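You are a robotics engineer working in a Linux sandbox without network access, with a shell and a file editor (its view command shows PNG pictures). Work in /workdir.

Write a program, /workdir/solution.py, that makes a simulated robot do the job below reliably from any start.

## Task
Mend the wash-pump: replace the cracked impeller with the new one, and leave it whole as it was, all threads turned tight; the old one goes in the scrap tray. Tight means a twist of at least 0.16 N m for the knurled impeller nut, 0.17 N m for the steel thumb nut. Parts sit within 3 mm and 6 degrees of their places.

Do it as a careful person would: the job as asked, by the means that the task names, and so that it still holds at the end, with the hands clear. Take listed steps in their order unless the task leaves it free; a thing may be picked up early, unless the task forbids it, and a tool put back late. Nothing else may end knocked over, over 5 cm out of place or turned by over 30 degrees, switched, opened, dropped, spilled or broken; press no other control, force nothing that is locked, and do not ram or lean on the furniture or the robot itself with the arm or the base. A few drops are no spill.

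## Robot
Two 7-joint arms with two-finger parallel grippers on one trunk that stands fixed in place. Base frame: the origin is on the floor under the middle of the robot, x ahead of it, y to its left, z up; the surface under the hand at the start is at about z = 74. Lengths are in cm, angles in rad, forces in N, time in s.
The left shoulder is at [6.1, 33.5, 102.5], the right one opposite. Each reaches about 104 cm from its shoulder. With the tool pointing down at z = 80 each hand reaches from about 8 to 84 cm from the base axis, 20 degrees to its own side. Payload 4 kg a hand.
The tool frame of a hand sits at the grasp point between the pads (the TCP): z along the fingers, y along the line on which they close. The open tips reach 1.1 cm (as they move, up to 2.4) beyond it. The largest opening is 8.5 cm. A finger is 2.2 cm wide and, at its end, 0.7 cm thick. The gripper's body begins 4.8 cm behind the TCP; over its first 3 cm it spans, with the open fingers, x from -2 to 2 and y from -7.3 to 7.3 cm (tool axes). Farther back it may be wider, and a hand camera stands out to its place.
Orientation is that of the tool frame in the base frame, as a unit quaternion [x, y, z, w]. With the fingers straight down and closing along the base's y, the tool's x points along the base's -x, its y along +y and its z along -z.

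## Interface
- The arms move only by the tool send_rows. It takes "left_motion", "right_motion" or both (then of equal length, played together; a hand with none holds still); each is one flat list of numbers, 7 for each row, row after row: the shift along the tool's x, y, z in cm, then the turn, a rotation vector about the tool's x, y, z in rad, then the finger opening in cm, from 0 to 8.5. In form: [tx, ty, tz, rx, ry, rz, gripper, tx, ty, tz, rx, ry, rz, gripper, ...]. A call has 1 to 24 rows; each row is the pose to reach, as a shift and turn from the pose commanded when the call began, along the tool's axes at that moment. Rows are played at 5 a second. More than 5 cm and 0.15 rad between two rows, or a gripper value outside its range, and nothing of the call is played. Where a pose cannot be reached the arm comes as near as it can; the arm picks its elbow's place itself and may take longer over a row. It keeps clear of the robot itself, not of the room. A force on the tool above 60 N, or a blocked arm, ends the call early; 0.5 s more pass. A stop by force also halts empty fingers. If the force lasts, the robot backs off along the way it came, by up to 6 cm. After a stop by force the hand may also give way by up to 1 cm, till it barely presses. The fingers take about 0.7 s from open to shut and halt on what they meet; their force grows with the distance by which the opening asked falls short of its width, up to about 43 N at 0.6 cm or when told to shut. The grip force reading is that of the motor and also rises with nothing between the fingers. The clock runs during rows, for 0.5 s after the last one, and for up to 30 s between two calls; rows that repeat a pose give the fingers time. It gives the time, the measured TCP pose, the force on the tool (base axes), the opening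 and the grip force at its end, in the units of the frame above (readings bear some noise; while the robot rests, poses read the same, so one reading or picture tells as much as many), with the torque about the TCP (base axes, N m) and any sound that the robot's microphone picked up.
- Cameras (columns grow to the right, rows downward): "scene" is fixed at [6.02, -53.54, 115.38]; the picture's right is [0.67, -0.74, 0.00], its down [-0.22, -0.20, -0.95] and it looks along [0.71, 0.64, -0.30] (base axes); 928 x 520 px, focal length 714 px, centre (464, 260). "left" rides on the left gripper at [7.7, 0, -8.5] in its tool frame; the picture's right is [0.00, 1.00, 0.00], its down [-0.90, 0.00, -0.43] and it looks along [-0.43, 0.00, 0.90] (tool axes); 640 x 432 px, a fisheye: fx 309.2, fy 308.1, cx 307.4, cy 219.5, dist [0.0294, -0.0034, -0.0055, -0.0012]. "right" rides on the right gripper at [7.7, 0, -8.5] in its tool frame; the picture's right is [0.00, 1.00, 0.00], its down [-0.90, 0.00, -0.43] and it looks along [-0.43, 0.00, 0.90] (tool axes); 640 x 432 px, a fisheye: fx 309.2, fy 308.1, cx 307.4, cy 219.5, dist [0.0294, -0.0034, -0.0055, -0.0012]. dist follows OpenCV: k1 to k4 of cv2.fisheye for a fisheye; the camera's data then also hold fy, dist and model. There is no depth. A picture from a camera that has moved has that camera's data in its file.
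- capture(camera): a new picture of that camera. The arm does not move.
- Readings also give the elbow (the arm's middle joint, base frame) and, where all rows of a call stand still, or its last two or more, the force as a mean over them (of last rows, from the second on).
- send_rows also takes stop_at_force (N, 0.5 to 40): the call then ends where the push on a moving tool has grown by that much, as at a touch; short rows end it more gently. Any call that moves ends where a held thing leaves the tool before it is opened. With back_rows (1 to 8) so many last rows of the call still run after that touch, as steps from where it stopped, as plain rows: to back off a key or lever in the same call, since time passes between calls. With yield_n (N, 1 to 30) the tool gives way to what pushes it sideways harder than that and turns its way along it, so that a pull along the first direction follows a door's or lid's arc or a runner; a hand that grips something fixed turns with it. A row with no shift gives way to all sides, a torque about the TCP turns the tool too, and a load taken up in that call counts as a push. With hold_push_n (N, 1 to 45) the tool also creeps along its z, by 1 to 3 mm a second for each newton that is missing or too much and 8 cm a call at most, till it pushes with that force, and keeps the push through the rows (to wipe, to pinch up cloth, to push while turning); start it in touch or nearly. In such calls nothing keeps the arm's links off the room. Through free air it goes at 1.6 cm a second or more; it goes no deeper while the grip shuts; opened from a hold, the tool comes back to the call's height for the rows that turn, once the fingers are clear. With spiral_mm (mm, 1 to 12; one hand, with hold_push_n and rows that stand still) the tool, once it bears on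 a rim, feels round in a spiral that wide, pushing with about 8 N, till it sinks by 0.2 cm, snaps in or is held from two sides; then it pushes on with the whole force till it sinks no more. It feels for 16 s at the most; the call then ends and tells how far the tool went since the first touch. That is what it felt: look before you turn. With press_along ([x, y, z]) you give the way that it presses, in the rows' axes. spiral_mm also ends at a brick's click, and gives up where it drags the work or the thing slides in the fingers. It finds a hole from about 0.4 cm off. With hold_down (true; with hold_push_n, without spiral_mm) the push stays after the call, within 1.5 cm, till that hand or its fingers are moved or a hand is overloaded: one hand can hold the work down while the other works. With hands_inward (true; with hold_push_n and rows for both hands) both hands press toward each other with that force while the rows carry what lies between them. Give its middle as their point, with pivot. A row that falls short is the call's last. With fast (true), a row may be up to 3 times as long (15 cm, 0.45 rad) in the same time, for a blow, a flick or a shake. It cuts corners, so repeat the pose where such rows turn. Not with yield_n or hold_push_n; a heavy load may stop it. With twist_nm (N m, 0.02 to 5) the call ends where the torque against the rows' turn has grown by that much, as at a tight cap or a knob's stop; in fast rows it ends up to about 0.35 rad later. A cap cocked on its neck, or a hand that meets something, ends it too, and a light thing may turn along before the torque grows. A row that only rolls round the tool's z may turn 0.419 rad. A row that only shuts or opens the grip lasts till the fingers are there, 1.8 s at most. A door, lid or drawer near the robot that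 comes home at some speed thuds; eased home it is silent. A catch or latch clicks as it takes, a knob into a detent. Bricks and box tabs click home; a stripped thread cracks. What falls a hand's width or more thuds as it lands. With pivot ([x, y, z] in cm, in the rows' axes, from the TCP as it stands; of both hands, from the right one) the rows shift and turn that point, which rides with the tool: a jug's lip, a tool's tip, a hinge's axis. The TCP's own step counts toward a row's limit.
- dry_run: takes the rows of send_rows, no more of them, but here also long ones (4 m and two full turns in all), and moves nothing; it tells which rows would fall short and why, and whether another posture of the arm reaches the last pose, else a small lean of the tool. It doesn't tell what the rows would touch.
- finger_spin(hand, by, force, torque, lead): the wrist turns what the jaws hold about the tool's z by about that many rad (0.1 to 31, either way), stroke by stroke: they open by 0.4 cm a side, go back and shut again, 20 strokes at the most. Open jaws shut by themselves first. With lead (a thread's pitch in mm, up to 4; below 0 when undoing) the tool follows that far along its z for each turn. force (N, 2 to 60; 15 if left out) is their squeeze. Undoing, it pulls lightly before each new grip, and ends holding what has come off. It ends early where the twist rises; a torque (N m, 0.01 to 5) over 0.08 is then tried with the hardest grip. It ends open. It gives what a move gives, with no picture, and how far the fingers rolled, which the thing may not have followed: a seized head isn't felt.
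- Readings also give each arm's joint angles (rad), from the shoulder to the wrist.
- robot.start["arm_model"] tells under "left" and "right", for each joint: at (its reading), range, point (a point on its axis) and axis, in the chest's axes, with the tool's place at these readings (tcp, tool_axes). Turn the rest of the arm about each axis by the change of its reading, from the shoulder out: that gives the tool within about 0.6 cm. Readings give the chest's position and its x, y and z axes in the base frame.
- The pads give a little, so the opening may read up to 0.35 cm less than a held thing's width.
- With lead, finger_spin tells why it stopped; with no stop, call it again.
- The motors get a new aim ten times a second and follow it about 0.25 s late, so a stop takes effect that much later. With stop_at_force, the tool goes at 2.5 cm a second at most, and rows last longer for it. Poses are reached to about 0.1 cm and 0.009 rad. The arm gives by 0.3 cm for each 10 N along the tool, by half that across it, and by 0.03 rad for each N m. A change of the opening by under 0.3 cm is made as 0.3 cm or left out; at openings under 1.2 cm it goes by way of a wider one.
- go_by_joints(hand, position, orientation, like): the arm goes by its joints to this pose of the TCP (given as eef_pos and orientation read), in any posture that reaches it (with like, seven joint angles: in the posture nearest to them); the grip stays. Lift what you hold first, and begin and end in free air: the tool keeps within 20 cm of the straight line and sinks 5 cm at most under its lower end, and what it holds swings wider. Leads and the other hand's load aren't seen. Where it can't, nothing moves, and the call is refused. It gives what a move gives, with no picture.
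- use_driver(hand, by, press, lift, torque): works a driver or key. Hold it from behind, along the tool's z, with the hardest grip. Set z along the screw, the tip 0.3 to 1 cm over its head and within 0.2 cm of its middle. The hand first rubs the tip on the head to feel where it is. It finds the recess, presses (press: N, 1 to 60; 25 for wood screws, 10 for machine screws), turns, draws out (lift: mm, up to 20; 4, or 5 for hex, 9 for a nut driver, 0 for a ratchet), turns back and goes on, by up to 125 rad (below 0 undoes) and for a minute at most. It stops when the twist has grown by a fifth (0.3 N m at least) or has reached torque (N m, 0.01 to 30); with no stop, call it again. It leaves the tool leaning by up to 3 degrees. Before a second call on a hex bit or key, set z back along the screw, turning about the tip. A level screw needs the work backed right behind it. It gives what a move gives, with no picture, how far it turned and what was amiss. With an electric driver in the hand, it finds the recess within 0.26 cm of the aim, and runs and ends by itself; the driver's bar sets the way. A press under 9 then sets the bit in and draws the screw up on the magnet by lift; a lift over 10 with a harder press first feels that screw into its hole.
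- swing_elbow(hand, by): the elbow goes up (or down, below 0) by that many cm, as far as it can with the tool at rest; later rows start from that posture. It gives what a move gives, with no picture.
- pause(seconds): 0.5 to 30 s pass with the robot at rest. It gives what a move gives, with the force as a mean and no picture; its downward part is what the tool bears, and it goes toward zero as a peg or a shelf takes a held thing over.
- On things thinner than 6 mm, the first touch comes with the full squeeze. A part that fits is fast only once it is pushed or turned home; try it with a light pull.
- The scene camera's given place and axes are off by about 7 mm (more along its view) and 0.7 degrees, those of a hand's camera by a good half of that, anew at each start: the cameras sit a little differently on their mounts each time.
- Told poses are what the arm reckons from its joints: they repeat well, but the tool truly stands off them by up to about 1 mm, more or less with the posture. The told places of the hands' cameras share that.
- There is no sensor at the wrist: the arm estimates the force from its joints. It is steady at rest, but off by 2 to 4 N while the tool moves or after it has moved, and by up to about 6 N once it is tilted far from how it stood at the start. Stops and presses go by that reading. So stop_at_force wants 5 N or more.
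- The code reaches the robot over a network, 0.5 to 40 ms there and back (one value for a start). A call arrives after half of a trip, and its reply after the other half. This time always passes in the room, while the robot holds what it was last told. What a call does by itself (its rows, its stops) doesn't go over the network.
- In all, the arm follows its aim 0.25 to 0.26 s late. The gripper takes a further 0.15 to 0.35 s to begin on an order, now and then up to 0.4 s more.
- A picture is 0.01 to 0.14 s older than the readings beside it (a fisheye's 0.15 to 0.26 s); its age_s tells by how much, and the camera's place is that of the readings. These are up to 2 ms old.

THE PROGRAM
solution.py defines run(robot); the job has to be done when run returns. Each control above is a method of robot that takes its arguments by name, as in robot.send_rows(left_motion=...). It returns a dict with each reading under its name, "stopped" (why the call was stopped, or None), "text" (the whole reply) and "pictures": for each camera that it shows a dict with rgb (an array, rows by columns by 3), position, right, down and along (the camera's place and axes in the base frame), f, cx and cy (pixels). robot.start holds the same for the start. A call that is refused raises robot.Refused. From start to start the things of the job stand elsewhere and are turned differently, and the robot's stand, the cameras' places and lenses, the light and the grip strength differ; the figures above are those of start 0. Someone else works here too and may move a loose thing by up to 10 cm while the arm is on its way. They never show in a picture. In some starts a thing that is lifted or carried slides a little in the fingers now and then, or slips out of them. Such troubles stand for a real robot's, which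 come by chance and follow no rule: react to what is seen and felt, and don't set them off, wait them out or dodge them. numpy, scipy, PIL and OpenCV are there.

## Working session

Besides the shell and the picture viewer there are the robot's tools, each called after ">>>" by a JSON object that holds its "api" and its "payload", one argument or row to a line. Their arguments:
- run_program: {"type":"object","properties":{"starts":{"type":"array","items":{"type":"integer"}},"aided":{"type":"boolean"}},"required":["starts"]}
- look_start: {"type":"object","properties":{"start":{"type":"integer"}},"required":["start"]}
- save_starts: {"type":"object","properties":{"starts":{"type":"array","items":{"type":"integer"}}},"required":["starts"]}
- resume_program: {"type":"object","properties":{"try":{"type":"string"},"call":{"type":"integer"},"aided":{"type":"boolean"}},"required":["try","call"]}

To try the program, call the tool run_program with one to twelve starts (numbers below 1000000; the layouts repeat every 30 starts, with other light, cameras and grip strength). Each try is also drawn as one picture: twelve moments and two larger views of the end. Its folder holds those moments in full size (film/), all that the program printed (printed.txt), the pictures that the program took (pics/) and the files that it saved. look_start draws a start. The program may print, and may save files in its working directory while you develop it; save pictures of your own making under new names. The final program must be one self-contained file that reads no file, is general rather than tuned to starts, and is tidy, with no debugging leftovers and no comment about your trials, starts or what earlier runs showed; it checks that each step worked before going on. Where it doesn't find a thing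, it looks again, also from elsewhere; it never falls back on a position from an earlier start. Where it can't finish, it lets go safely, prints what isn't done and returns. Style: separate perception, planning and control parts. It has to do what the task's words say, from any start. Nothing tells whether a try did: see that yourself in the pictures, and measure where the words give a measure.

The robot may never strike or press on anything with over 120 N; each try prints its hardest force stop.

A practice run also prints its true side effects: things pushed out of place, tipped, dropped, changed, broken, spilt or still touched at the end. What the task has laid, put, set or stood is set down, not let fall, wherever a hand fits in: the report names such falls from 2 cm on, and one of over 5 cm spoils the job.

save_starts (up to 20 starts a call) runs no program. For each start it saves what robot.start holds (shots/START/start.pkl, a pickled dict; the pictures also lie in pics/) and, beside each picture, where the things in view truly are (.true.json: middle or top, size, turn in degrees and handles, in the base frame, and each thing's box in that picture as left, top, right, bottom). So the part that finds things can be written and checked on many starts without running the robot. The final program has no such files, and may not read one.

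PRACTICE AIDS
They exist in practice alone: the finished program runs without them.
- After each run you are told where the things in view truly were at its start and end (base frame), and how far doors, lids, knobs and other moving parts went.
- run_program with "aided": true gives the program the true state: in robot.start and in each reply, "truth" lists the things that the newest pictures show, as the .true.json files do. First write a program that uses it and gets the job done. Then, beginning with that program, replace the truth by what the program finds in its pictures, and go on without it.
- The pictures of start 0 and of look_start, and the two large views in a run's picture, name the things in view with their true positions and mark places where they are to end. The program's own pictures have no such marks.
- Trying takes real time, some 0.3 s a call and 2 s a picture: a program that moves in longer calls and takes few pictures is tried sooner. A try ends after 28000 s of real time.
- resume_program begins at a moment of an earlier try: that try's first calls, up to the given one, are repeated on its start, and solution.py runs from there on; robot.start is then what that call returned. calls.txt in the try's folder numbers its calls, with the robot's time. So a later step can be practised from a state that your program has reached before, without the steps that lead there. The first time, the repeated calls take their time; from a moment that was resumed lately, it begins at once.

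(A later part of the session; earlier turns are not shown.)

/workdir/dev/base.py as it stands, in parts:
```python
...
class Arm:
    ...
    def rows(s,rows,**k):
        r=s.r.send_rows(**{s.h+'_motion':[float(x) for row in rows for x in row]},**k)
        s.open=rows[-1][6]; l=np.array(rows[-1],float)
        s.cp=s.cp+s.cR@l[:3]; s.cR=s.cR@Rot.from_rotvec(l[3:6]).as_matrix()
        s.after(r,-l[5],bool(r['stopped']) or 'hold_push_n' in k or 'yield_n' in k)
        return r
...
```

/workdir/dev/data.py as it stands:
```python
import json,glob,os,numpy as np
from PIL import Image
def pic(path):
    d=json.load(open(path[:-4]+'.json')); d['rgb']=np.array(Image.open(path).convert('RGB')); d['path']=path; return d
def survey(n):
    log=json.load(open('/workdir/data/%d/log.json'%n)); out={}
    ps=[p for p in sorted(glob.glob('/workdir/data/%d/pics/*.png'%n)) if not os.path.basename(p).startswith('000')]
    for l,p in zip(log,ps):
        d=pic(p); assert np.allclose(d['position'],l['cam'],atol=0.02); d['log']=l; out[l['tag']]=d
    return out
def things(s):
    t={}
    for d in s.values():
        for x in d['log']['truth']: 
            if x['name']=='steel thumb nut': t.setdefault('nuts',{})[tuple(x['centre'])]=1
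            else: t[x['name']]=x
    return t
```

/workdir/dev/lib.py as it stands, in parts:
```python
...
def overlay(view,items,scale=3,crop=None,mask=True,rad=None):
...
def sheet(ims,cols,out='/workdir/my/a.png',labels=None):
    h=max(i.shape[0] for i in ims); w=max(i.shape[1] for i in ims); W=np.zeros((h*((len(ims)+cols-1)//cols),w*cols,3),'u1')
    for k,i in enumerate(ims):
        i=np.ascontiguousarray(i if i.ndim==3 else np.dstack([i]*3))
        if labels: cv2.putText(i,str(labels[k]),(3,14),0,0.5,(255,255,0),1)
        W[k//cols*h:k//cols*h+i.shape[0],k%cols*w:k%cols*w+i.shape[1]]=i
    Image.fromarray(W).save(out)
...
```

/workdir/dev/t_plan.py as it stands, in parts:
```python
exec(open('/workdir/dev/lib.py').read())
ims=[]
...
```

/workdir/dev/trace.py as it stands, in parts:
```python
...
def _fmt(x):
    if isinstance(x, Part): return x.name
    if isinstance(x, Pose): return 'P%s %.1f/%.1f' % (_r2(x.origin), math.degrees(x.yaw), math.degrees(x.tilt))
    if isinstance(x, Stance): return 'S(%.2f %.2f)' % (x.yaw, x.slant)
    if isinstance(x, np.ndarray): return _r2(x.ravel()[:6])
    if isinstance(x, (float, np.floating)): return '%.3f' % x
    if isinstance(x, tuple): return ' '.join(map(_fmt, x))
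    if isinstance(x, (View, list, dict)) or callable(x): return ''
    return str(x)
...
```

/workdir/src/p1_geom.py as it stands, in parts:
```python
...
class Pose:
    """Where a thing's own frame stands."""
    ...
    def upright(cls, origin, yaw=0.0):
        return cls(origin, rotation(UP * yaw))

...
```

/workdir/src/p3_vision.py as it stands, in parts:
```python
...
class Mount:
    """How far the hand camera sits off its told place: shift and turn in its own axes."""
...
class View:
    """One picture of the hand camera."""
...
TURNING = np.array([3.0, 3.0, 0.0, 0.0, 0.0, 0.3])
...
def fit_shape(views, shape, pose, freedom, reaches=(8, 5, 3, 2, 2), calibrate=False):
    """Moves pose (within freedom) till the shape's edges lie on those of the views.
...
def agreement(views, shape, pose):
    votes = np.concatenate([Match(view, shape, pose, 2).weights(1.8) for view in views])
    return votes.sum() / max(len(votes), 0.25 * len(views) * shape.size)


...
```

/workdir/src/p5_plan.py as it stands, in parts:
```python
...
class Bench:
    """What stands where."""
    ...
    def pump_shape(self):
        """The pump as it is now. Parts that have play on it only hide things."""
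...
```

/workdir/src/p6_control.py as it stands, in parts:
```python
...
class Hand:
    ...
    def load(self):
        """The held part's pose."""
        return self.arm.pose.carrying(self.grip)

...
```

>>> {"api": "run_program", "payload": {
  "starts": [1,2,3],
  "aided": true
}}

```text
start 1: the program ran to its end; ended at 196 s after 128 calls; force stops 0; side effects: none; picture: runs/013_start1/film.png
truly, at the start (base frame, cm): wash pump motor middle [60.1, -15.5, 80.0], turned -83.0 degrees; new impeller middle [60.4, -30.4, 74.9], turned -86.0 degrees; diffuser ring middle [60.1, -15.5, 82.6], turned -83.0 degrees; pump cover middle [60.4, -15.5, 86.2], turned -83.0 degrees; steel thumb nut middle [65.9, -14.8, 84.9], turned -83.0 degrees; steel thumb nut middle [56.7, -10.8, 84.9], turned -83.0 degrees; steel thumb nut middle [57.8, -20.8, 84.9], turned -83.0 degrees; scrap top [80.1, 12.3, 74.4], turned -73.0 degrees
truly, at the end (base frame, cm): wash pump motor middle [60.2, -15.5, 80.0], turned -83.0 degrees; new impeller middle [60.4, -30.4, 74.9], turned -86.0 degrees; diffuser ring middle [60.2, -15.5, 82.6], turned -83.0 degrees; pump cover middle [60.5, -15.4, 86.2], turned -83.0 degrees; knurled impeller nut middle [60.2, -15.5, 85.1], turned -83.0 degrees; steel thumb nut middle [65.9, -14.8, 84.9], turned -83.0 degrees; steel thumb nut middle [56.7, -10.8, 84.9], turned -83.0 degrees; steel thumb nut middle [71.3, -21.4, 74.7], turned -14.0 degrees; scrap top [80.1, 12.3, 74.4], turned -73.0 degrees
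The pump is mended.

start 2: the program ran to its end; ended at 248 s after 162 calls; force stops 0; side effects: none; picture: runs/013_start2/film.png
truly, at the start (base frame, cm): wash pump motor middle [69.0, -22.0, 80.0], turned -96.0 degrees; new impeller middle [71.1, -39.2, 74.9], turned -81.0 degrees; diffuser ring middle [69.0, -22.0, 82.6], turned -96.0 degrees; pump cover middle [69.3, -22.0, 86.2], turned -96.0 degrees; steel thumb nut middle [74.8, -22.6, 84.9], turned -96.0 degrees; steel thumb nut middle [66.7, -16.7, 84.9], turned -96.0 degrees; steel thumb nut middle [65.6, -26.7, 84.9], turned -96.0 degrees; scrap top [74.3, 5.1, 74.4], turned -79.0 degrees
truly, at the end (base frame, cm): wash pump motor middle [68.6, -22.7, 80.0], turned -101.0 degrees; new impeller middle [71.1, -39.2, 74.9], turned -81.0 degrees; diffuser ring middle [68.6, -22.7, 82.6], turned -101.0 degrees; pump cover middle [68.9, -22.7, 86.2], turned -101.0 degrees; steel thumb nut middle [74.3, -23.8, 84.9], turned -101.0 degrees; steel thumb nut middle [66.7, -17.2, 84.9], turned -101.0 degrees; steel thumb nut middle [56.5, -25.3, 74.7], turned -160.0 degrees; scrap top [74.3, 5.1, 74.4], turned -79.0 degrees
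truly, parts that move: white mailer left lid wing turns from 90 (shut) to 0 (open) degrees: 0 at the start, 0 to 0 on the way, 0 at the end
The pump is mended.

start 3: the program ran to its end; ended at 407 s after 303 calls; force stops 0; side effects: none; picture: runs/013_start3/film.png
truly, at the start (base frame, cm): wash pump motor middle [65.4, -23.6, 80.8], turned -32.0 degrees; diffuser ring middle [65.1, -23.4, 83.4], turned -32.0 degrees; pump cover middle [64.9, -23.0, 87.0], turned -32.0 degrees; steel thumb nut middle [67.9, -18.3, 85.7], turned -32.0 degrees; steel thumb nut middle [59.1, -23.1, 85.1], turned -32.0 degrees; steel thumb nut middle [67.6, -28.4, 86.3], turned -32.0 degrees; scrap top [70.2, 6.9, 74.4], turned 53.0 degrees; scrap tray middle [70.2, 6.9, 75.4], turned 53.0 degrees
truly, at the end (base frame, cm): wash pump motor middle [59.4, -15.0, 80.0], turned -33.0 degrees; new impeller middle [68.0, -29.2, 74.9], turned -69.0 degrees; diffuser ring middle [59.4, -15.0, 82.6], turned -32.0 degrees; pump cover middle [59.5, -14.7, 86.2], turned -32.0 degrees; knurled impeller nut middle [59.4, -15.0, 85.1], turned -33.0 degrees; steel thumb nut middle [62.5, -10.1, 84.9], turned -33.0 degrees; steel thumb nut middle [53.6, -14.8, 84.9], turned -32.0 degrees; steel thumb nut middle [71.1, -18.4, 74.7], turned 22.0 degrees; scrap top [70.2, 6.9, 74.4], turned 53.0 degrees
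Trying again (pump: stopped in row 8 (right hand): the arm was blocked; the commanded pose is now the measured one).
Trying again (pump: stopped in row 8 (right hand): the arm was blocked; the commanded pose is now the measured one).
Trying again (pump: stopped in row 7 (right hand): the arm was blocked; the commanded pose is now the measured one).
The pump is mended.
```

```bash
cd /workdir; cut -c1-200 runs/013_start3/trace.txt | grep -v ' pic ' | sed 's/ mount.*//' | head -90
```

```text
   0    0.0 == STEP 0 look over the table (0 s)
  43   43.2   fit fit_pump score 0.70 moved [0.23 -0.05 0.00] 0.5
  43   43.2   fit fit_pump score 0.71 moved [0.00 -0.00 0.00] -0.2
  43   43.2   fit fit_pump score 0.71 moved [0.00 0.00 0.00] 0.0
  43   43.2 study_pump  -> None P[65.95 -23.83 74.96] -120.9/7.0 true [65.4, -23.6, 80.8] -32/7
  43   43.2 seek_tray  -> None P[69.74 7.55 74.00] 53.4/0.0
  43   43.2 == STEP 1 make room for the work (45 s)
  43   43.2 pump_stance [64.34 -22.88 94.74] -> S(-3.68 0.00) 
  46   47.6   fit track_pump score 0.73 moved [0.03 0.01 0.00] -0.1
  46   47.6 track_pump  -> True P[65.99 -23.82 74.96] -121.0/7.0 true [65.4, -23.6, 80.8] -32/7
  52   54.9 close_on pump P[65.99 -23.82 74.96] -121.0/7.0 -> None p[64.64, -23.0, 90.19] F[-1.7, -0.1, -0.9] op 3.6 35.8 true [65.4, -23.6, 80.8] -32/7
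  53   57.5 ! carry_pump pump [60.40 -15.60 74.00] Mishap('stopped in row 8 (right hand): the arm was blocked; the commanded pose is now the measured one')
  54   58.9 lower_onto 74.000 -> -0.518 p[64.18, -22.88, 90.18] F[-5.3, 0.8, 0.0] op 3.6 35.5 true [64.6, -23.5, 80.8] -32/6
  56   61.8 back_off  -> None p[64.09, -23.04, 94.32] F[-0.9, -1.0, -1.1] op 5.39 0.1 true [64.4, -23.6, 80.8] -31/7
  80   86.1   fit fit_pump score 0.23 moved [-1.15 -0.02 0.00] -0.2
  80   86.1   fit fit_pump score 0.23 moved [0.02 0.01 0.00] -0.0
  80   86.1   fit fit_pump score 0.23 moved [-0.01 -0.00 0.00] -0.0
  80   86.1   fit fit_pump score 0.71 moved [0.03 0.06 0.00] 0.3
  80   86.1   fit fit_pump score 0.72 moved [0.00 0.01 0.00] -0.1
  80   86.1   fit fit_pump score 0.72 moved [0.00 -0.00 0.00] 0.0
  80   86.1 study_pump  -> None P[64.92 -23.82 74.88] -120.7/6.4 true [64.4, -23.6, 80.8] -31/7
  80   86.1 recover pump -> None 
  80   86.1 pump_stance [63.43 -22.96 94.69] -> S(-3.67 0.00) 
  86   96.7   fit track_pump score 0.71 moved [0.02 0.03 0.00] 0.0
  86   96.7 track_pump  -> True P[64.94 -23.79 74.88] -120.7/6.4 true [64.4, -23.6, 80.8] -31/7
  96  107.2 close_on pump P[64.94 -23.79 74.88] -120.7/6.4 -> None p[63.77, -23.05, 90.07] F[1.3, 1.1, 0.2] op 3.6 35.8 true [64.4, -23.6, 80.8] -31/7
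  97  109.8 ! carry_pump pump [58.80 -15.60 74.00] Mishap('stopped in row 8 (right hand): the arm was blocked; the commanded pose is now the measured one')
  98  111.2 lower_onto 74.000 -> -0.403 p[63.26, -22.98, 90.12] F[-4.8, 0.3, 3.7] op 3.6 35.8 true [63.5, -23.6, 80.8] -31/6
 100  114.1 back_off  -> None p[63.21, -23.08, 94.13] F[-1.6, -0.9, -1.3] op 5.39 0.0 true [63.4, -23.7, 80.7] -31/6
 125  139.0   fit fit_pump score 0.20 moved [-1.12 -0.10 0.00] -0.2
 125  139.0   fit fit_pump score 0.21 moved [-0.03 0.03 0.00] -0.0
 125  139.0   fit fit_pump score 0.21 moved [-0.00 -0.00 0.00] -0.0
 125  139.0   fit fit_pump score 0.56 moved [0.05 0.02 0.00] -0.4
 125  139.0   fit fit_pump score 0.56 moved [0.01 -0.01 0.00] 0.1
 125  139.0   fit fit_pump score 0.56 moved [0.00 0.00 0.00] 0.0
 151  165.0   fit fit_pump score 0.56 moved [0.06 0.01 0.00] 0.1
 151  165.0   fit fit_pump score 0.56 moved [0.00 -0.01 0.00] -0.1
 151  165.0   fit fit_pump score 0.56 moved [-0.00 -0.00 0.00] -0.0
 151  165.0   fit fit_pump score 0.72 moved [-0.01 -0.00 0.00] -0.1
 151  165.0   fit fit_pump score 0.72 moved [-0.00 0.00 0.00] -0.1
 151  165.0   fit fit_pump score 0.72 moved [-0.00 0.00 0.00] -0.0
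 151  165.0 study_pump  -> None P[63.87 -23.88 74.83] -120.7/6.1 true [63.4, -23.7, 80.7] -31/6
 151  165.0 recover pump -> None 
 151  165.0 pump_stance [62.47 -23.06 94.64] -> S(-3.67 0.00) 
 158  174.0   fit track_pump score 0.72 moved [0.02 0.00 0.00] 0.0
 158  174.0 track_pump  -> True P[63.89 -23.87 74.83] -120.6/6.1 true [63.4, -23.7, 80.7] -31/6
 164  181.1 close_on pump P[63.89 -23.87 74.83] -120.6/6.1 -> None p[62.68, -23.15, 90.09] F[0.6, 1.0, 1.3] op 3.6 36.1 true [63.4, -23.7, 80.7] -31/6
 166  186.0 ! carry_pump pump [59.60 -14.40 74.00] Mishap('stopped in row 7 (right hand): the arm was blocked; the commanded pose is now the measured one')
 167  187.2 lower_onto 74.000 -> -0.701 p[59.44, -14.73, 89.62] F[-1.8, -4.6, -12.9] op 3.6 36.1 true [59.4, -15.0, 80.0] -33/1
 169  190.3 back_off  -> None p[59.35, -14.39, 93.91] F[-1.3, 0.4, -2.9] op 5.39 0.0 true [59.4, -15.0, 80.0] -33/0
 195  216.1   fit fit_pump score 0.07 moved [0.00 -0.20 0.00] 0.2
 195  216.1   fit fit_pump score 0.07 moved [0.01 -0.05 0.00] -0.3
 195  216.1   fit fit_pump score 0.07 moved [-0.01 -0.00 0.00] -0.1
 195  216.1   fit fit_pump score 0.73 moved [0.01 0.07 0.00] 0.1
 195  216.1   fit fit_pump score 0.73 moved [0.01 0.01 0.00] -0.1
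 195  216.1   fit fit_pump score 0.71 moved [0.05 -0.01 0.00] -0.1
 195  216.1 study_pump  -> None P[59.20 -14.86 74.00] -122.1/0.0 true [59.4, -15.0, 80.0] -33/0
 195  216.1 recover pump -> None 
 195  216.1   fit find_part score 0.77 moved [-0.00 0.00 0.00] 0.0
 195  216.1   fit find_part score 0.77 moved [-0.03 -0.04 0.00] 0.0
 195  216.1   fit find_part score 0.77 moved [-0.00 -0.02 0.00] 0.0
 195  216.1   fit find_part score 0.77 moved [0.09 0.07 0.00] 0.0
 195  216.1 find_on_table new impeller  P[59.20 -14.86 74.00] -122.1/0.0 34.000 -> True P[68.04 -28.99 74.00] -122.1/0.0 true [68.0, -29.2, 74.9] -69/0
 195  216.1 == STEP 2 take off the thumb nut 1 (323 s)
 202  230.7   fit track_pump score 0.72 moved [0.04 0.05 0.00] 0.2
 202  230.7 track_pump  -> True P[59.23 -14.81 74.00] -122.0/0.0 true [59.4, -15.0, 80.0] -33/0
 202  230.7 hover_at_seat thumb nut 1  -> S(-5.41 0.00) 
 210  239.5 close_on thumb nut 1 P[61.96 -19.93 84.20] -122.0/0.0 -> None p[62.06, -19.93, 86.78] F[0.7, -5.5, 4.2] op 2.48 35.7 turns 0.00 true [62.0, -20.2, 84.9] -33/0
 211  244.8 turn_nut -1 -> True p[62.01, -20.12, 86.74] F[-4.3, -9.6, 3.8] op 2.45 35.7 turns 0.86 true [62.0, -20.2, 85.0] -82/0
 218  256.5 close_on thumb nut 1 P[61.96 -19.93 84.29] -122.0/0.0 -> None p[62.07, -19.83, 86.93] F[2.1, 0.5, -1.4] op 2.48 20.6 turns 0.86 true [62.0, -20.2, 85.0] -81/0
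 219  261.6 turn_nut -1 -> True p[61.91, -20.1, 86.97] F[-2.3, -3.8, 1.5] op 2.34 19.2 turns 1.72 true [62.0, -20.2, 85.0] -144/0
 226  273.1 close_on thumb nut 1 P[61.96 -19.93 84.37] -122.0/0.0 -> None p[61.98, -19.93, 86.94] F[-1.3, -2.0, -0.6] op 2.48 21.3 turns 1.72 true [62.0, -20.2, 85.0] -144/0
 227  278.2 turn_nut -1 -> True p[61.9, -20.1, 86.99] F[-0.6, 0.5, 0.8] op 2.48 21.0 turns 2.58 true [62.0, -20.2, 85.1] 167/0
 234  289.2 close_on thumb nut 1 P[61.96 -19.93 84.46] -122.0/0.0 -> None p[61.97, -19.95, 86.97] F[-0.9, -1.2, -0.8] op 2.48 20.8 turns 2.58 true [62.0, -20.2, 85.1] 167/0
 235  294.2 turn_nut -1 -> True p[61.87, -20.08, 86.95] F[-4.2, -1.6, -1.2] op 2.34 21.2 turns 3.44 true [62.0, -20.2, 85.2] 109/0
 242  306.7 close_on thumb nut 1 P[61.96 -19.93 84.54] -122.0/0.0 -> None p[61.95, -20.01, 87.02] F[-2.1, -2.2, -1.4] op 2.48 21.1 turns 3.44 true [62.0, -20.2, 85.2] 108/0
 243  311.7 turn_nut -1 -> False p[61.85, -20.13, 87.03] F[-7.1, -0.5, 0.7] op 2.48 20.8 turns 4.30 true [62.0, -20.2, 85.3] 59/0
 245  314.2 back_off  -> None p[61.91, -19.89, 91.75] F[-0.2, 0.7, 0.8] op 3.39 0.0 turns 4.30 true [62.0, -20.2, 85.3] 59/0
 254  327.9   fit track_pump score 0.79 moved [-0.02 -0.02 0.00] -0.1
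 254  327.9 track_pump  -> True P[59.21 -14.83 74.00] -122.1/0.0 true [59.4, -15.0, 80.0] -33/0
 254  327.9 hover_at_seat thumb nut 1  -> S(-5.41 0.00) 
 264  338.6 close_on thumb nut 1 P[61.93 -19.96 84.63] -122.1/0.0 -> None p[61.98, -20.06, 87.22] F[2.9, -0.5, -0.6] op 2.48 20.1 turns 4.30 true [62.0, -20.2, 85.3] 60/0
 265  344.1 turn_nut -1 -> True p[62.04, -20.1, 87.23] F[2.6, -4.5, 0.8] op 2.34 19.0 turns 5.16 true [62.0, -20.2, 85.4] 0/0
 272  355.4 close_on thumb nut 1 P[61.93 -19.96 84.72] -122.1/0.0 -> None p[61.93, -19.98, 87.26] F[-2.7, 1.1, 0.3] op 2.48 21.1 turns 5.16 true [62.0, -20.2, 85.4] 0/0
 273  360.4 turn_nut -1 -> True p[61.87, -20.11, 87.3] F[-2.3, -3.3, 2.2] op 2.48 21.0 turns 6.02 true [62.0, -20.2, 85.5] -50/0
 280  371.7 close_on thumb nut 1 P[61.93 -19.96 84.80] -122.1/0.0 -> None p[61.94, -19.98, 87.32] F[2.0, -2.9, -1.8] op 2.45 20.8 turns 6.02 true [62.0, -20.2, 85.5] -50/0
 281  376.7 turn_nut -1 -> True p[61.81, -20.07, 87.34] F[-1.9, -3.2, 0.4] op 2.42 19.2 turns 6.88 true [62.0, -20.1, 85.5] -106/1
 282  377.4 pulls_free  -> True p[61.82, -20.06, 87.71] F[-0.8, -2.7, -2.2] op 2.42 19.2 turns 6.88 true [62.0, -20.1, 85.9] -106/1
 283  379.2 lift 1.700 -> None p[61.94, -19.85, 89.42] F[-0.1, 1.7, -1.9] op 2.42 19.2 turns 6.88 true [62.2, -19.9, 87.6] -106/1
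 292  393.9 lower_onto 74.000 -> -0.022 p[71.16, -18.41, 76.54] F[-2.2, 0.7, -1.3] op 2.42 18.8 turns 6.88 true [71.1, -18.4, 74.7] 22/0
```

```bash
cd /workdir; grep -n -B4 -A2 blocked runs/013_start3/rows.txt | cut -c1-220 | head -16; cut -c1-190 runs/013_start2/trace.txt | grep -v ' pic ' | sed -n '1,60p' | grep -v close_on
```

```text
42-49 49.9 send_rows 1 [0.01 0.02 -0.04 0.00 -0.00 -0.00 5.40]  p [64.63, -23.0, 94.88] F [-1.3, -2.0, -0.5] M [0.31, -0.11, -0.05] op 5.42 0.0 q7 -0.899  
43-50 50.6 send_rows 1 [-0.00 0.01 0.10 0.00 -0.00 -0.00 5.40]  p [64.64, -23.02, 94.75] F [-1.9, -1.1, 0.0] M [0.22, -0.14, -0.08] op 5.42 0.0 q7 -0.895  
44-51 53.6 send_rows 12 [-0.02 0.03 4.59 0.00 0.00 0.00 5.40] 10.0 p [64.63, -23.01, 90.18] F [-1.8, -0.7, -0.8] M [0.05, -0.28, 0.07] op 5.42 0.1 q7 -0.925  
45-52 54.9 send_rows 1 [0.00 0.00 0.00 0.00 0.00 0.00 1.60]  p [64.64, -23.0, 90.19] F [-1.7, -0.1, -0.9] M [0.26, -0.42, 0.04] op 3.6 35.8 q7 -0.925  
46:53 57.5 send_rows 8 [0.00 -0.02 -3.70 0.00 0.00 0.00 1.60]  p [64.18, -22.88, 90.18] F [-4.6, 2.0, -9.0] M [-0.21, -0.27, 0.05] op 3.6 35.9 q7 -0.908 stopped in row 8 (right hand): the arm was blocked; the commanded p
47-54 58.9 send_rows 4 [0.03 -0.01 0.66 0.00 0.00 0.00 1.60] 22.0 p [64.18, -22.88, 90.18] F [-5.3, 0.8, 0.0] M [-0.2, 0.06, 0.08] op 3.6 35.5 q7 -0.906  
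48-55 60.9 send_rows 1 [0.00 0.00 0.00 0.00 0.00 0.00 5.40]  p [64.22, -22.86, 90.21] F [-0.4, -0.4, -2.4] M [0.07, 0.0, 0.02] op 5.39 0.1 q7 -0.904  
--
81-93 104.2 send_rows 1 [0.06 -0.03 0.04 -0.00 0.00 0.00 5.40]  p [63.73, -23.09, 90.13] F [0.2, -0.2, -0.8] M [-0.03, 0.08, -0.03] op 5.39 0.2 q7 -0.892  
82-94 104.9 send_rows 1 [-0.05 0.00 0.03 -0.00 0.00 0.00 5.40]  p [63.61, -23.07, 90.07] F [-0.5, -0.5, -1.0] M [0.13, -0.05, 0.06] op 5.39 0.1 q7 -0.906  
83-95 105.7 send_rows 1 [0.06 -0.04 -0.03 -0.00 -0.01 -0.01 5.40]  p [63.75, -23.08, 90.06] F [1.2, 0.8, -0.8] M [0.08, 0.14, 0.08] op 5.39 0.1 q7 -0.894  
84-96 107.2 send_rows 1 [0.00 0.00 0.00 0.00 0.00 0.00 1.60]  p [63.77, -23.05, 90.07] F [1.3, 1.1, 0.2] M [0.23, 0.15, -0.04] op 3.6 35.8 q7 -0.894  
85:97 109.8 send_rows 8 [-0.00 0.02 -3.70 0.00 0.00 0.00 1.60]  p [63.29, -22.95, 90.13] F [-2.9, 0.9, -7.7] M [-0.03, -0.21, 0.14] op 3.6 35.2 q7 -0.878 stopped in row 8 (right hand): the arm was blocked; the commanded 
86-98 111.2 send_rows 4 [0.03 -0.02 0.76 0.00 0.00 0.00 1.60] 22.0 p [63.26, -22.98, 90.12] F [-4.8, 0.3, 3.7] M [-0.1, 0.0, 0.25] op 3.6 35.8 q7 -0.874  
87-99 113.2 send_rows 1 [0.00 0.00 0.00 0.00 0.00 0.00 5.40]  p [63.28, -22.97, 90.14] F [-2.8, -1.1, -0.7] M [0.18, -0.59, 0.16] op 5.39 0.1 q7 -0.874  
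--
   0    0.0 == STEP 0 look over the table (0 s)
  49   59.7   fit fit_pump score 0.44 moved [0.62 0.05 0.00] -0.2
  49   59.7   fit fit_pump score 0.50 moved [-0.01 -0.00 0.00] 0.1
  49   59.7   fit fit_pump score 0.65 moved [-0.02 0.00 0.00] -0.0
  49   59.7 study_pump  -> None P[69.05 -21.88 74.00] 174.0/0.0 true [69.0, -22.0, 80.0] -96/0 mount [0.178 -0.097 0.483 0.006 0.011 0.005]
  49   59.7 seek_tray  -> None P[74.42 5.89 74.00] 100.7/0.0
  49   59.7 == STEP 1 make room for the work (69 s)
  49   59.7   fit find_part score 0.63 moved [0.08 -0.15 0.00] 0.0
  49   59.7   fit find_part score 0.61 moved [0.23 -0.33 0.00] 0.0
  49   59.7   fit find_part score 0.63 moved [-0.10 -0.01 0.00] 0.0
  49   59.7   fit find_part score 0.63 moved [-0.02 -0.07 0.00] 0.0
  49   59.7   fit find_part score 0.63 moved [-0.03 0.06 0.00] 0.0
  49   59.7   fit find_part score 0.63 moved [0.04 0.08 0.00] 0.0
  49   59.7   fit find_part score 0.63 moved [-0.07 -0.01 0.00] 0.0
  49   59.7 find_on_table new impeller  P[69.05 -21.88 74.00] 174.0/0.0 34.000 -> True P[71.14 -39.14 74.00] 174.0/0.0 true [71.1, -39.2, 74.9] -81/0
  49   59.7 pump_stance [69.05 -21.88 93.90] -> S(-2.96 0.00) 
  52   66.7   fit track_pump score 0.69 moved [-0.05 0.05 0.00] -0.2
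  52   66.7 track_pump  -> True P[69.00 -21.83 74.00] 173.8/0.0 true [69.0, -22.0, 80.0] -96/0
  62   78.8 lower_onto 74.000 -> 0.057 p[68.13, -22.57, 89.64] F[6.7, 2.4, -2.9] op 3.32 38.0 true [68.4, -22.7, 80.1] -101/1
  64   81.2 back_off  -> None p[67.75, -22.65, 94.18] F[0.0, -1.2, 3.3] op 5.44 0.1 true [68.6, -22.7, 80.0] -101/0
  86  104.2   fit fit_pump score 0.16 moved [0.75 0.22 0.00] -1.6
  86  104.2   fit fit_pump score 0.20 moved [0.03 0.05 0.00] -0.3
  86  104.2   fit fit_pump score 0.20 moved [0.02 0.01 0.00] -0.1
  86  104.2   fit fit_pump score 0.75 moved [-0.03 -0.04 0.00] -0.3
  86  104.2   fit fit_pump score 0.75 moved [-0.00 0.00 0.00] 0.0
  86  104.2   fit fit_pump score 0.75 moved [0.01 0.00 0.00] 0.0
  86  104.2 study_pump  -> None P[68.57 -22.59 74.00] 168.9/0.0 true [68.6, -22.7, 80.0] -101/0 mount [0.398 -0.237 0.494 0.002 0.003 0.004]
  86  104.2 carry_pump pump [67.60 -22.80 74.00] -> None 
  86  104.2 == STEP 2 take off the thumb nut 1 (148 s)
  93  118.1   fit track_pump score 0.79 moved [0.06 -0.03 0.00] -0.2
  93  118.1 track_pump  -> True P[68.63 -22.62 74.00] 168.8/0.0 true [68.6, -22.7, 80.0] -101/0
  93  118.1 hover_at_seat thumb nut 1  -> S(-5.54 0.00) 
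  97  128.6 turn_nut -1 -> True p[64.77, -27.01, 86.86] F[-2.5, -2.0, 4.3] op 2.36 36.3 turns 0.86 true [64.8, -27.1, 85.0] -152/0
 102  141.7 turn_nut -1 -> True p[64.8, -27.01, 86.9] F[-3.2, -1.1, 3.7] op 2.48 22.0 turns 1.72 true [64.8, -27.1, 85.0] 157/0
 110  156.7 turn_nut -1 -> True p[64.81, -27.02, 86.94] F[-3.0, 0.9, 4.7] op 2.36 20.1 turns 2.58 true [64.8, -27.1, 85.1] 101/0
 115  170.0 turn_nut -1 -> True p[64.77, -27.01, 87.07] F[-1.0, -0.8, 3.4] op 2.48 21.7 turns 3.44 true [64.8, -27.1, 85.2] 50/0
 123  185.0 turn_nut -1 -> True p[64.74, -27.03, 87.01] F[-1.1, -0.6, 2.8] op 2.36 20.1 turns 4.30 true [64.8, -27.1, 85.3] -7/0
 129  198.8 turn_nut -1 -> True p[64.8, -27.02, 87.29] F[-5.5, -1.7, 1.6] op 2.48 21.9 turns 5.16 true [64.8, -27.1, 85.4] -57/0
 136  213.6 turn_nut -1 -> True p[64.74, -27.01, 87.29] F[0.3, -0.8, 3.5] op 2.36 19.8 turns 6.02 true [64.8, -27.1, 85.5] -115/0
 144  229.3 turn_nut -1 -> True p[64.89, -27.01, 87.41] F[0.2, -1.7, 4.7] op 2.48 21.9 turns 6.87 true [64.8, -27.1, 85.5] -166/0
 145  230.0 pulls_free  -> True p[64.84, -26.96, 87.75] F[0.1, -0.7, 3.6] op 2.48 22.1 turns 6.87 true [64.8, -27.0, 85.8] -166/0
 146  231.7 lift 1.700 -> None p[64.84, -26.89, 89.51] F[-1.4, -1.4, 2.6] op 2.48 22.5 turns 6.87 true [64.8, -27.0, 87.6] -166/0
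 153  239.3 lower_onto 74.000 -> 0.025 p[56.54, -25.23, 76.63] F[-0.3, -0.5, 4.7] op 2.48 21.8 turns 6.87 true [56.5, -25.3, 74.7] -160/0
 155  241.3 back_off  -> None p[56.48, -25.24, 81.27] F[-1.0, -2.0, 3.1] op 3.4 0.0 turns 6.87 true [56.5, -25.3, 74.7] -160/0
 157  242.3   fit sees_standing score 0.81 moved [-0.01 0.00 0.00] 0.0
 157  242.3 sees_standing thumb nut 1 -> True P[56.46 -25.21 74.00] 124.0/0.0 true [56.5, -25.3, 74.7] -160/0
 157  242.3 put_down thumb nut 1 [56.40 -25.20 74.00] -> None 
 162  247.6 == END (480 s)
```

```bash
cd /workdir; grep -n "grip(0)" -A8 runs/006_start18/solution.py | tail -14; grep -a -E "^(lift|up|carr|down|grip|move)" runs/006_start18/printed.txt | cut -c1-260 | head; sed -n '52,56p' runs/013_start2/rows.txt | cut -c1-200;  grep -n -A3 "1.60\]" runs/013_start3/rows.txt | sed -n '16,24p' | cut -c1-200; grep -a "mount" runs/013_start[13]/trace.txt | sed 's/.*trace.txt//' | cut -c1-200; ls runs/013_start3/pics | tail -3; grep -c ' pic ' runs/013_start3/trace.txt
```

```text
126:    A.grip(0); A.call('pause',seconds=0.5); A.show('grip','')
127-    A.move(A.cp+[0,0,1.0],0,lean=lean,step=0.3); A.call('pause',seconds=0.5); A.show('lift','motor','new')
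128-    A.move(A.cp+[0,0,1.0],0,step=0.3); A.call('pause',seconds=0.5); A.show('level','motor','new'); A.pic()
129-    A.move([58,c[1]+12,A.cp[2]],0,step=1.5); A.show('moved','motor','new'); A.pic()
130-    A.move([58,c[1]+12,88.5],0,step=0.2,stop_at_force=9); A.show('down','motor','new')
131-    A.grip(5); A.show('open','motor','new'); A.up(6); A.pic()
132-    A.move(c+[-6,0,8],0,8.5); r=A.pic(); print(tr(r,''))
133-    if truth(r,'new impeller'):
134-        n=cen(r,'new impeller'); A.move([n[0],n[1],93]); A.pic()
grip t 8.7 (20) p [66.04, -27.02, 89.97] yaw -0.005 F [0.0, -2.7, 0.0] M [-0.01, -0.03, -0.04] op 3.43 gf 43.3 q7 -3.009  motor[66.6, -28.1, 80.9]-62/8 ring[66.5, -27.8, 83.5]-62/8 cover[66.5, -27.3, 87.0]-62/8 knut[66.3, -27.5, 86.0]-62/8 tn[71.5, -24.8, 85.7
lift t 11.1 (34) p [66.09, -26.96, 90.07] yaw -0.003 F [0.8, -0.3, -20.2] M [0.08, 0.09, -0.03] op 3.37 gf 42.9 q7 -3.007  motor[66.6, -28.0, 80.9]-66/7
moved t 16.9 (75) p [58.03, -15.54, 91.96] yaw -0.002 F [1.7, -1.2, -25.4] M [0.0, 0.39, -0.13] op 3.37 gf 43.5 q7 -3.037  motor[58.2, -15.6, 82.7]-66/1
down t 21.1 (105) p [58.16, -15.63, 89.27] yaw -0.002 F [1.7, -3.0, -17.9] M [0.17, -0.02, -0.09] op 3.37 gf 43.0 q7 -3.014 stopped in row 18 (right hand): the force on the tool changed by as much as was asked; the commanded pose now lies on the row's line, as
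61 76.5 send_rows 1 [-1.34 0.55 0.03 -0.00 0.02 -0.00 1.60]  p [67.7, -22.66, 89.88] F [3.9, 0.1, -15.7] M [-0.11, 0.18, -0.01] op 3.32 37.8 q7 -0.3  
62 78.8 send_rows 9 [-0.01 -0.00 1.64 0.00 0.00 0.00 1.60] 22.0 p [68.13, -22.57, 89.64] F [6.7, 2.4, -2.9] M [-0.29, 0.28, 0.08] op 3.32 38.0 q7 -0.302  
63 80.3 send_rows 1 [0.00 0.00 0.00 0.00 0.00 0.00 5.40]  p [68.14, -22.6, 89.69] F [-0.2, -1.0, 3.2] M [0.16, -0.06, -0.06] op 5.44 0.0 q7 -0.297  
64 81.2 send_rows 2 [0.08 0.02 -4.60 -0.00 0.00 0.00 5.40]  p [67.75, -22.65, 94.18] F [0.0, -1.2, 3.3] M [0.21, -0.02, 0.15] op 5.44 0.1 q7 -0.278  
65 84.9 send_rows 16 [-0.12 0.13 -2.82 -0.02 -0.02 2.12 8.50]  p [67.6, -22.76, 96.92] F [-1.0, -0.6, 3.2] M [-0.04, -0.14, 0.0] op 8.52 0.0 q7 -2.218  
144:165 183.6 send_rows 8 [-0.00 -0.01 -3.70 0.00 0.00 0.00 1.60]  p [62.13, -23.22, 90.65] F [-1.7, -2.2, -23.4] M [0.27, -0.34, -0.04] op 3.6 35.7 q7 -0.867  
145:166 186.0 send_rows 7 [-6.64 -6.33 0.16 0.03 0.05 0.00 1.60]  p [59.46, -14.62, 89.67] F [0.8, -0.6, -18.9] M [0.02, -0.14, 0.02] op 3.6 35.8 q7 -1.056 stopped in row 7 (right hand): the arm was b
146:167 187.2 send_rows 3 [0.01 -0.01 0.49 0.00 0.00 0.00 1.60] 22.0 p [59.44, -14.73, 89.62] F [-1.8, -4.6, -12.9] M [0.26, -0.22, 0.03] op 3.6 36.1 q7 -1.058  
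147-168 189.3 send_rows 1 [0.00 0.00 0.00 0.00 0.00 0.00 5.40]  p [59.43, -14.74, 89.67] F [0.1, -0.7, -1.3] M [0.21, -0.05, 0.01] op 5.39 0.1 q7 -1.054  
148-169 190.3 send_rows 2 [-0.05 0.06 -4.60 -0.00 -0.00 -0.00 5.40]  p [59.35, -14.39, 93.91] F [-1.3, 0.4, -2.9] M [0.0, -0.2, -0.04] op 5.39 0.0 q7 -1.044  
149-170 193.0 send_rows 11 [8.72 5.90 -3.04 0.03 -0.01 1.41 8.50]  p [63.9, -23.9, 96.95] F [-1.7, -1.3, -1.5] M [0.2, -0.31, 0.02] op 8.47 0.1 q7 -2.108  
:  36   36.8 study_pump  -> None P[60.10 -15.42 74.00] -172.9/0.0 true [60.1, -15.5, 80.0] -83/0 mount [0.043 0.141 -0.281 -0.002 0.003 -0.000]
:  43   43.2 study_pump  -> None P[65.95 -23.83 74.96] -120.9/7.0 true [65.4, -23.6, 80.8] -32/7 mount [-0.142 0.118 0.211 0.001 0.005 -0.003]
:  80   86.1 study_pump  -> None P[64.92 -23.82 74.88] -120.7/6.4 true [64.4, -23.6, 80.8] -31/7 mount [-0.090 0.165 0.218 0.003 0.004 -0.004]
: 151  165.0 study_pump  -> None P[63.87 -23.88 74.83] -120.7/6.1 true [63.4, -23.7, 80.7] -31/6 mount [-0.142 0.136 0.242 0.001 0.006 -0.002]
: 195  216.1 study_pump  -> None P[59.20 -14.86 74.00] -122.1/0.0 true [59.4, -15.0, 80.0] -33/0 mount [-0.085 0.167 0.233 0.004 0.003 -0.000]
290_right.png
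336_right.json
336_right.png
28
```

```bash
cd /workdir; python3 - <<'E'
import pickle,glob
d=pickle.load(open(sorted(glob.glob('shots/*/start.pkl'))[0],'rb'))
m=d['arm_model']['right']
print(m if not isinstance(m,dict) else {k:v for k,v in m.items() if k!='joints'})
for j in m.get('joints',[]): print(j)
print([k for k in d])
E
for s in 0 1 8 22 27; do echo $s; grep -a -E "^(grip|lift|level|moved)" runs/006_start$s/printed.txt | cut -c1-150; done; sed -n '57,60p' runs/013_start2/rows.txt | cut -c1-20; grep -E "^(59|60) " runs/013_start2/rows.txt | cut -c1-200
```

```text
{'at': [-0.51557, 0.52569, -1.18944, 1.39626, 0.48764, 1.53414, 2.5035], 'range': [[-3.05433, 3.05433], [-2.19911, 2.19911], [-3.05433, 3.05433], [0.03491, 2.53073], [-3.05433, 3.05433], [-2.04204, 2.04204], [-3.05433, 3.05433]], 'point': [[6.0, -33.0, -12.84], [5.74, -33.47, 0.0], [14.61, -39.23, 18.2], [23.46, -43.97, 36.69], [39.85, -31.09, 36.29], [48.34, -24.76, 35.93], [48.4, -24.76, 19.18]], 'axis': [[0.0, 0.0, 1.0], [0.493, 0.87, 0.0], [-0.4366, 0.2474, -0.865], [-0.5151, 0.7196, 0.4658], [-0.8022, -0.5961, 0.0337], [-0.5965, 0.8026, -0.0027], [-0.004, 0.0005, 1.0]], 'slides': [False, False, False, False, False, False, False], 'tcp': [48.45, -24.76, 4.98], 'tool_axes': [[-1.0, -0.0009, -0.004], [-0.0009, 1.0, -0.0005], [0.004, -0.0005, -1.0]]}
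['stopped', 'text', 't', 'left_eef_pos', 'left_orientation', 'left_wrist_force', 'left_moment', 'left_opening', 'left_grip_force', 'left_joint angles', 'left_elbow', 'right_eef_pos', 'right_orientation', 'right_wrist_force', 'right_moment', 'right_opening', 'right_grip_force', 'right_joint angles', 'right_elbow', 'chest position', 'chest axes', 'pictures', 'arm_model']
0
grip t 8.2 (10) p [67.49, -6.51, 92.38] yaw 0.001 F [-1.6, -1.0, 0.2] M [0.28, -0.11, -0.02] op 0.0 gf 34.4 q7 2.557  motor[69.9, -7.0, 80.8]-147/7 ne
lift t 10.6 (13) p [67.42, -6.54, 93.4] yaw 0.001 F [-1.3, -0.7, 0.2] M [0.11, -0.06, -0.01] op 0.0 gf 34.9 q7 2.567  motor[69.9, -7.0, 80.8]-147/7 ne
level t 13.0 (16) p [67.39, -6.58, 94.36] yaw 0.003 F [-1.0, -1.0, -0.2] M [0.14, -0.04, 0.08] op 0.0 gf 34.7 q7 2.457  motor[69.9, -7.0, 80.8]-147/7 
moved t 16.1 (20) p [54.54, 5.16, 94.15] yaw 0.003 F [-0.5, -0.6, -0.5] M [0.18, -0.03, 0.02] op 0.0 gf 35.0 q7 2.082  motor[69.9, -7.0, 80.8]-147/7 n
1
8
grip t 10.4 (28) p [67.13, -28.08, 89.95] yaw -0.004 F [-0.1, -1.3, 1.4] M [0.24, 0.05, 0.07] op 3.6 gf 38.2 q7 -2.993  motor[67.1, -29.1, 80.8]-88/7 
lift t 12.7 (46) p [67.09, -28.19, 89.96] yaw -0.004 F [-0.4, -2.3, -16.4] M [0.39, 0.27, -0.05] op 3.6 gf 38.5 q7 -2.99  motor[67.0, -29.2, 80.8]-88/
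level t 15.1 (64) p [66.94, -28.2, 90.06] yaw -0.004 F [0.4, -2.1, -18.8] M [0.2, 0.36, 0.09] op 3.6 gf 39.0 q7 -2.937  motor[66.1, -28.5, 80.8]-86/6 
moved t 18.5 (92) p [58.0, -16.53, 91.75] yaw -0.002 F [1.1, -2.1, -24.4] M [0.43, 0.05, 0.06] op 3.6 gf 38.0 q7 -3.011  motor[57.8, -16.5, 82.4]-86/1
22
grip t 9.6 (25) p [64.93, -23.94, 89.59] yaw -0.003 F [1.4, -1.3, 0.3] M [0.05, 0.3, -0.18] op 3.53 gf 41.6 q7 2.505  motor[64.7, -24.3, 80.3]-124/3 n
lift t 11.9 (38) p [64.9, -23.96, 89.6] yaw -0.001 F [2.3, 0.0, -20.1] M [0.0, 0.36, -0.22] op 3.53 gf 40.9 q7 2.508  motor[64.7, -24.3, 80.3]-123/3 n
level t 14.2 (52) p [64.96, -23.92, 90.34] yaw -0.004 F [2.0, -1.1, -24.7] M [0.07, 0.35, -0.19] op 3.32 gf 34.2 q7 2.505  motor[64.6, -24.0, 80.6]-11
moved t 17.6 (75) p [57.91, -11.97, 91.5] yaw -0.000 F [2.3, -0.3, -27.3] M [0.0, 0.37, -0.07] op 3.32 gf 34.7 q7 2.22  motor[57.6, -12.0, 81.8]-113/2
27
grip t 9.1 (22) p [66.99, -5.49, 91.27] yaw -0.003 F [-4.1, -2.3, 3.7] M [-0.11, 0.37, -0.14] op 2.88 gf 37.2 q7 2.482  motor[68.4, -6.9, 81.1]-98/9 r
lift t 11.4 (36) p [67.0, -5.33, 92.31] yaw 0.003 F [-2.4, -0.2, 0.8] M [0.12, -0.02, 0.05] op 0.0 gf 30.5 q7 2.506  motor[68.8, -6.9, 81.2]-100/8
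level t 13.0 (46) p [66.95, -5.33, 92.26] yaw 0.003 F [-0.5, 1.4, 0.4] M [0.05, 0.42, 0.05] op 0.0 gf 30.7 q7 2.496  motor[68.8, -6.9, 81.2]-100/8
moved t 15.5 (52) p [57.99, 6.06, 92.27] yaw 0.000 F [-0.3, 0.7, 0.7] M [-0.04, -0.12, -0.19] op 0.0 gf 31.2 q7 2.149  motor[68.4, -6.4, 81.1]-99/9
66 85.6 send_rows 1 
67 86.3 send_rows 1 
68 87.0 send_rows 1 
69 87.7 send_rows 1 
59 74.5 send_rows 1 [0.00 0.00 0.00 0.00 0.00 0.00 1.60]  p [69.0, -21.93, 89.33] F [0.3, -2.0, 2.4] M [-0.13, 0.08, 0.01] op 3.44 37.9 q7 -0.281  
60 75.8 send_rows 4 [-0.00 -0.01 -1.90 0.00 0.00 0.00 1.60]  p [68.82, -22.01, 89.41] F [0.5, -1.8, -12.5] M [0.04, -0.28, 0.39] op 3.4 37.6 q7 -0.272  
```

```bash
cd /workdir; cat >> dev/lib.py <<'E'
def runviews(run,calls,mount=None):
    """views of a traced run by call number"""
    mount=mount or Mount(); op={}
    for l in open('/workdir/runs/%s/rows.txt'%run):
        w=l.split(); op[int(w[0])]=float(w[w.index('op')+1])
    ps=sorted(p for p in glob.glob('/workdir/runs/%s/pics/*_right.png'%run) if not os.path.basename(p).startswith('000'))
    cs=[int(l.split()[0]) for l in open('/workdir/runs/%s/trace.txt'%run) if ' pic ' in l]
    return [View(pic(ps[cs.index(c)]),op[c-1],mount) for c in calls]
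def piccalls(run): return [int(l.split()[0]) for l in open('/workdir/runs/%s/trace.txt'%run) if ' pic ' in l]
E
cat > dev/t_cal.py <<'E'
exec(open('/workdir/dev/lib.py').read())
np.set_printoptions(precision=3,suppress=True,linewidth=150)
b=Bench(); sh=b.pump_shape()
for run,last,guess in (('013_start3',195,Pose.upright([59.3,-14.9,74],math.radians(-122))),('013_start2',49,Pose.upright([68.4,-21.9,74],math.radians(174))),('013_start2',86,Pose.upright([68.6,-22.6,74],math.radians(169)))):
    c=piccalls(run); i=c.index(last); vs=runviews(run,c[i-3:i+1]); p=guess
    for k in range(5):
        p,s=fit_shape(vs,sh,p,TURNING,(12,8,6,4) if k==0 else (3,2,2),True)
        print(run,k,p.origin,'%.2f %.2f'%(math.degrees(p.yaw),s),vs[0].mount.error,[round(agreement([v],sh,p),2) for v in vs])
    print([fit_shape([v],sh,p,TURNING)[0].origin[:2]-p.origin[:2] for v in vs])
    if run=='013_start3': sheet([overlay(v,[(sh,p)],2,rad=130) for v in vs],2)
E
python3 dev/t_cal.py
```

```text
013_start3 0 [ 59.202 -14.883  74.   ] -122.15 0.71 [-0.105  0.153  0.232  0.004  0.003 -0.001] [np.float64(0.74), np.float64(0.73), np.float64(0.68), np.float64(0.7)]
013_start3 1 [ 59.206 -14.872  74.   ] -122.18 0.71 [-0.099  0.149  0.222  0.004  0.003  0.   ] [np.float64(0.74), np.float64(0.73), np.float64(0.68), np.float64(0.69)]
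013_start3 2 [ 59.205 -14.871  74.   ] -122.19 0.71 [-0.099  0.149  0.221  0.004  0.003  0.   ] [np.float64(0.74), np.float64(0.73), np.float64(0.68), np.float64(0.69)]
013_start3 3 [ 59.206 -14.87   74.   ] -122.19 0.71 [-0.099  0.149  0.221  0.004  0.003  0.   ] [np.float64(0.74), np.float64(0.73), np.float64(0.68), np.float64(0.69)]
013_start3 4 [ 59.206 -14.87   74.   ] -122.19 0.71 [-0.099  0.149  0.221  0.004  0.003  0.   ] [np.float64(0.74), np.float64(0.73), np.float64(0.68), np.float64(0.69)]
[array([-0.032,  0.008]), array([0.008, 0.032]), array([0.025, 0.006]), array([-0.004, -0.037])]
013_start2 0 [ 68.811 -21.871  74.   ] 173.96 0.34 [-0.116 -0.142  0.371  0.001  0.017  0.005] [np.float64(0.25), np.float64(0.67), np.float64(0.23), np.float64(0.23)]
013_start2 1 [ 68.883 -21.874  74.   ] 174.15 0.41 [ 0.011 -0.159  0.472  0.003  0.014  0.005] [np.float64(0.34), np.float64(0.74), np.float64(0.29), np.float64(0.29)]
013_start2 2 [ 69.011 -21.878  74.   ] 174.15 0.68 [ 0.249 -0.195  0.511  0.003  0.009  0.002] [np.float64(0.7), np.float64(0.77), np.float64(0.64), np.float64(0.59)]
013_start2 3 [ 69.048 -21.879  74.   ] 174.09 0.75 [ 0.39  -0.231  0.502  0.002  0.004  0.002] [np.float64(0.74), np.float64(0.77), np.float64(0.72), np.float64(0.76)]
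013_start2 4 [ 69.05  -21.878  74.   ] 174.10 0.75 [ 0.398 -0.235  0.501  0.002  0.004  0.002] [np.float64(0.74), np.float64(0.77), np.float64(0.71), np.float64(0.76)]
[array([-0.002,  0.01 ]), array([-0.006, -0.003]), array([-0.001, -0.005]), array([ 0.008, -0.002])]
013_start2 0 [ 68.572 -22.589  74.   ] 168.81 0.74 [ 0.333 -0.204  0.492  0.003  0.005  0.005] [np.float64(0.76), np.float64(0.72), np.float64(0.75), np.float64(0.73)]
013_start2 1 [ 68.573 -22.587  74.   ] 168.94 0.75 [ 0.398 -0.236  0.494  0.002  0.003  0.004] [np.float64(0.77), np.float64(0.72), np.float64(0.77), np.float64(0.74)]
013_start2 2 [ 68.573 -22.587  74.   ] 168.95 0.75 [ 0.399 -0.237  0.494  0.001  0.003  0.004] [np.float64(0.77), np.float64(0.72), np.float64(0.77), np.float64(0.74)]
013_start2 3 [ 68.573 -22.587  74.   ] 168.95 0.75 [ 0.399 -0.238  0.494  0.001  0.003  0.004] [np.float64(0.77), np.float64(0.72), np.float64(0.77), np.float64(0.74)]
013_start2 4 [ 68.573 -22.587  74.   ] 168.95 0.75 [ 0.399 -0.238  0.494  0.001  0.003  0.004] [np.float64(0.77), np.float64(0.72), np.float64(0.77), np.float64(0.74)]
[array([ 0.001, -0.006]), array([-0.002, -0.007]), array([-0.01 ,  0.007]), array([0.013, 0.003])]
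```

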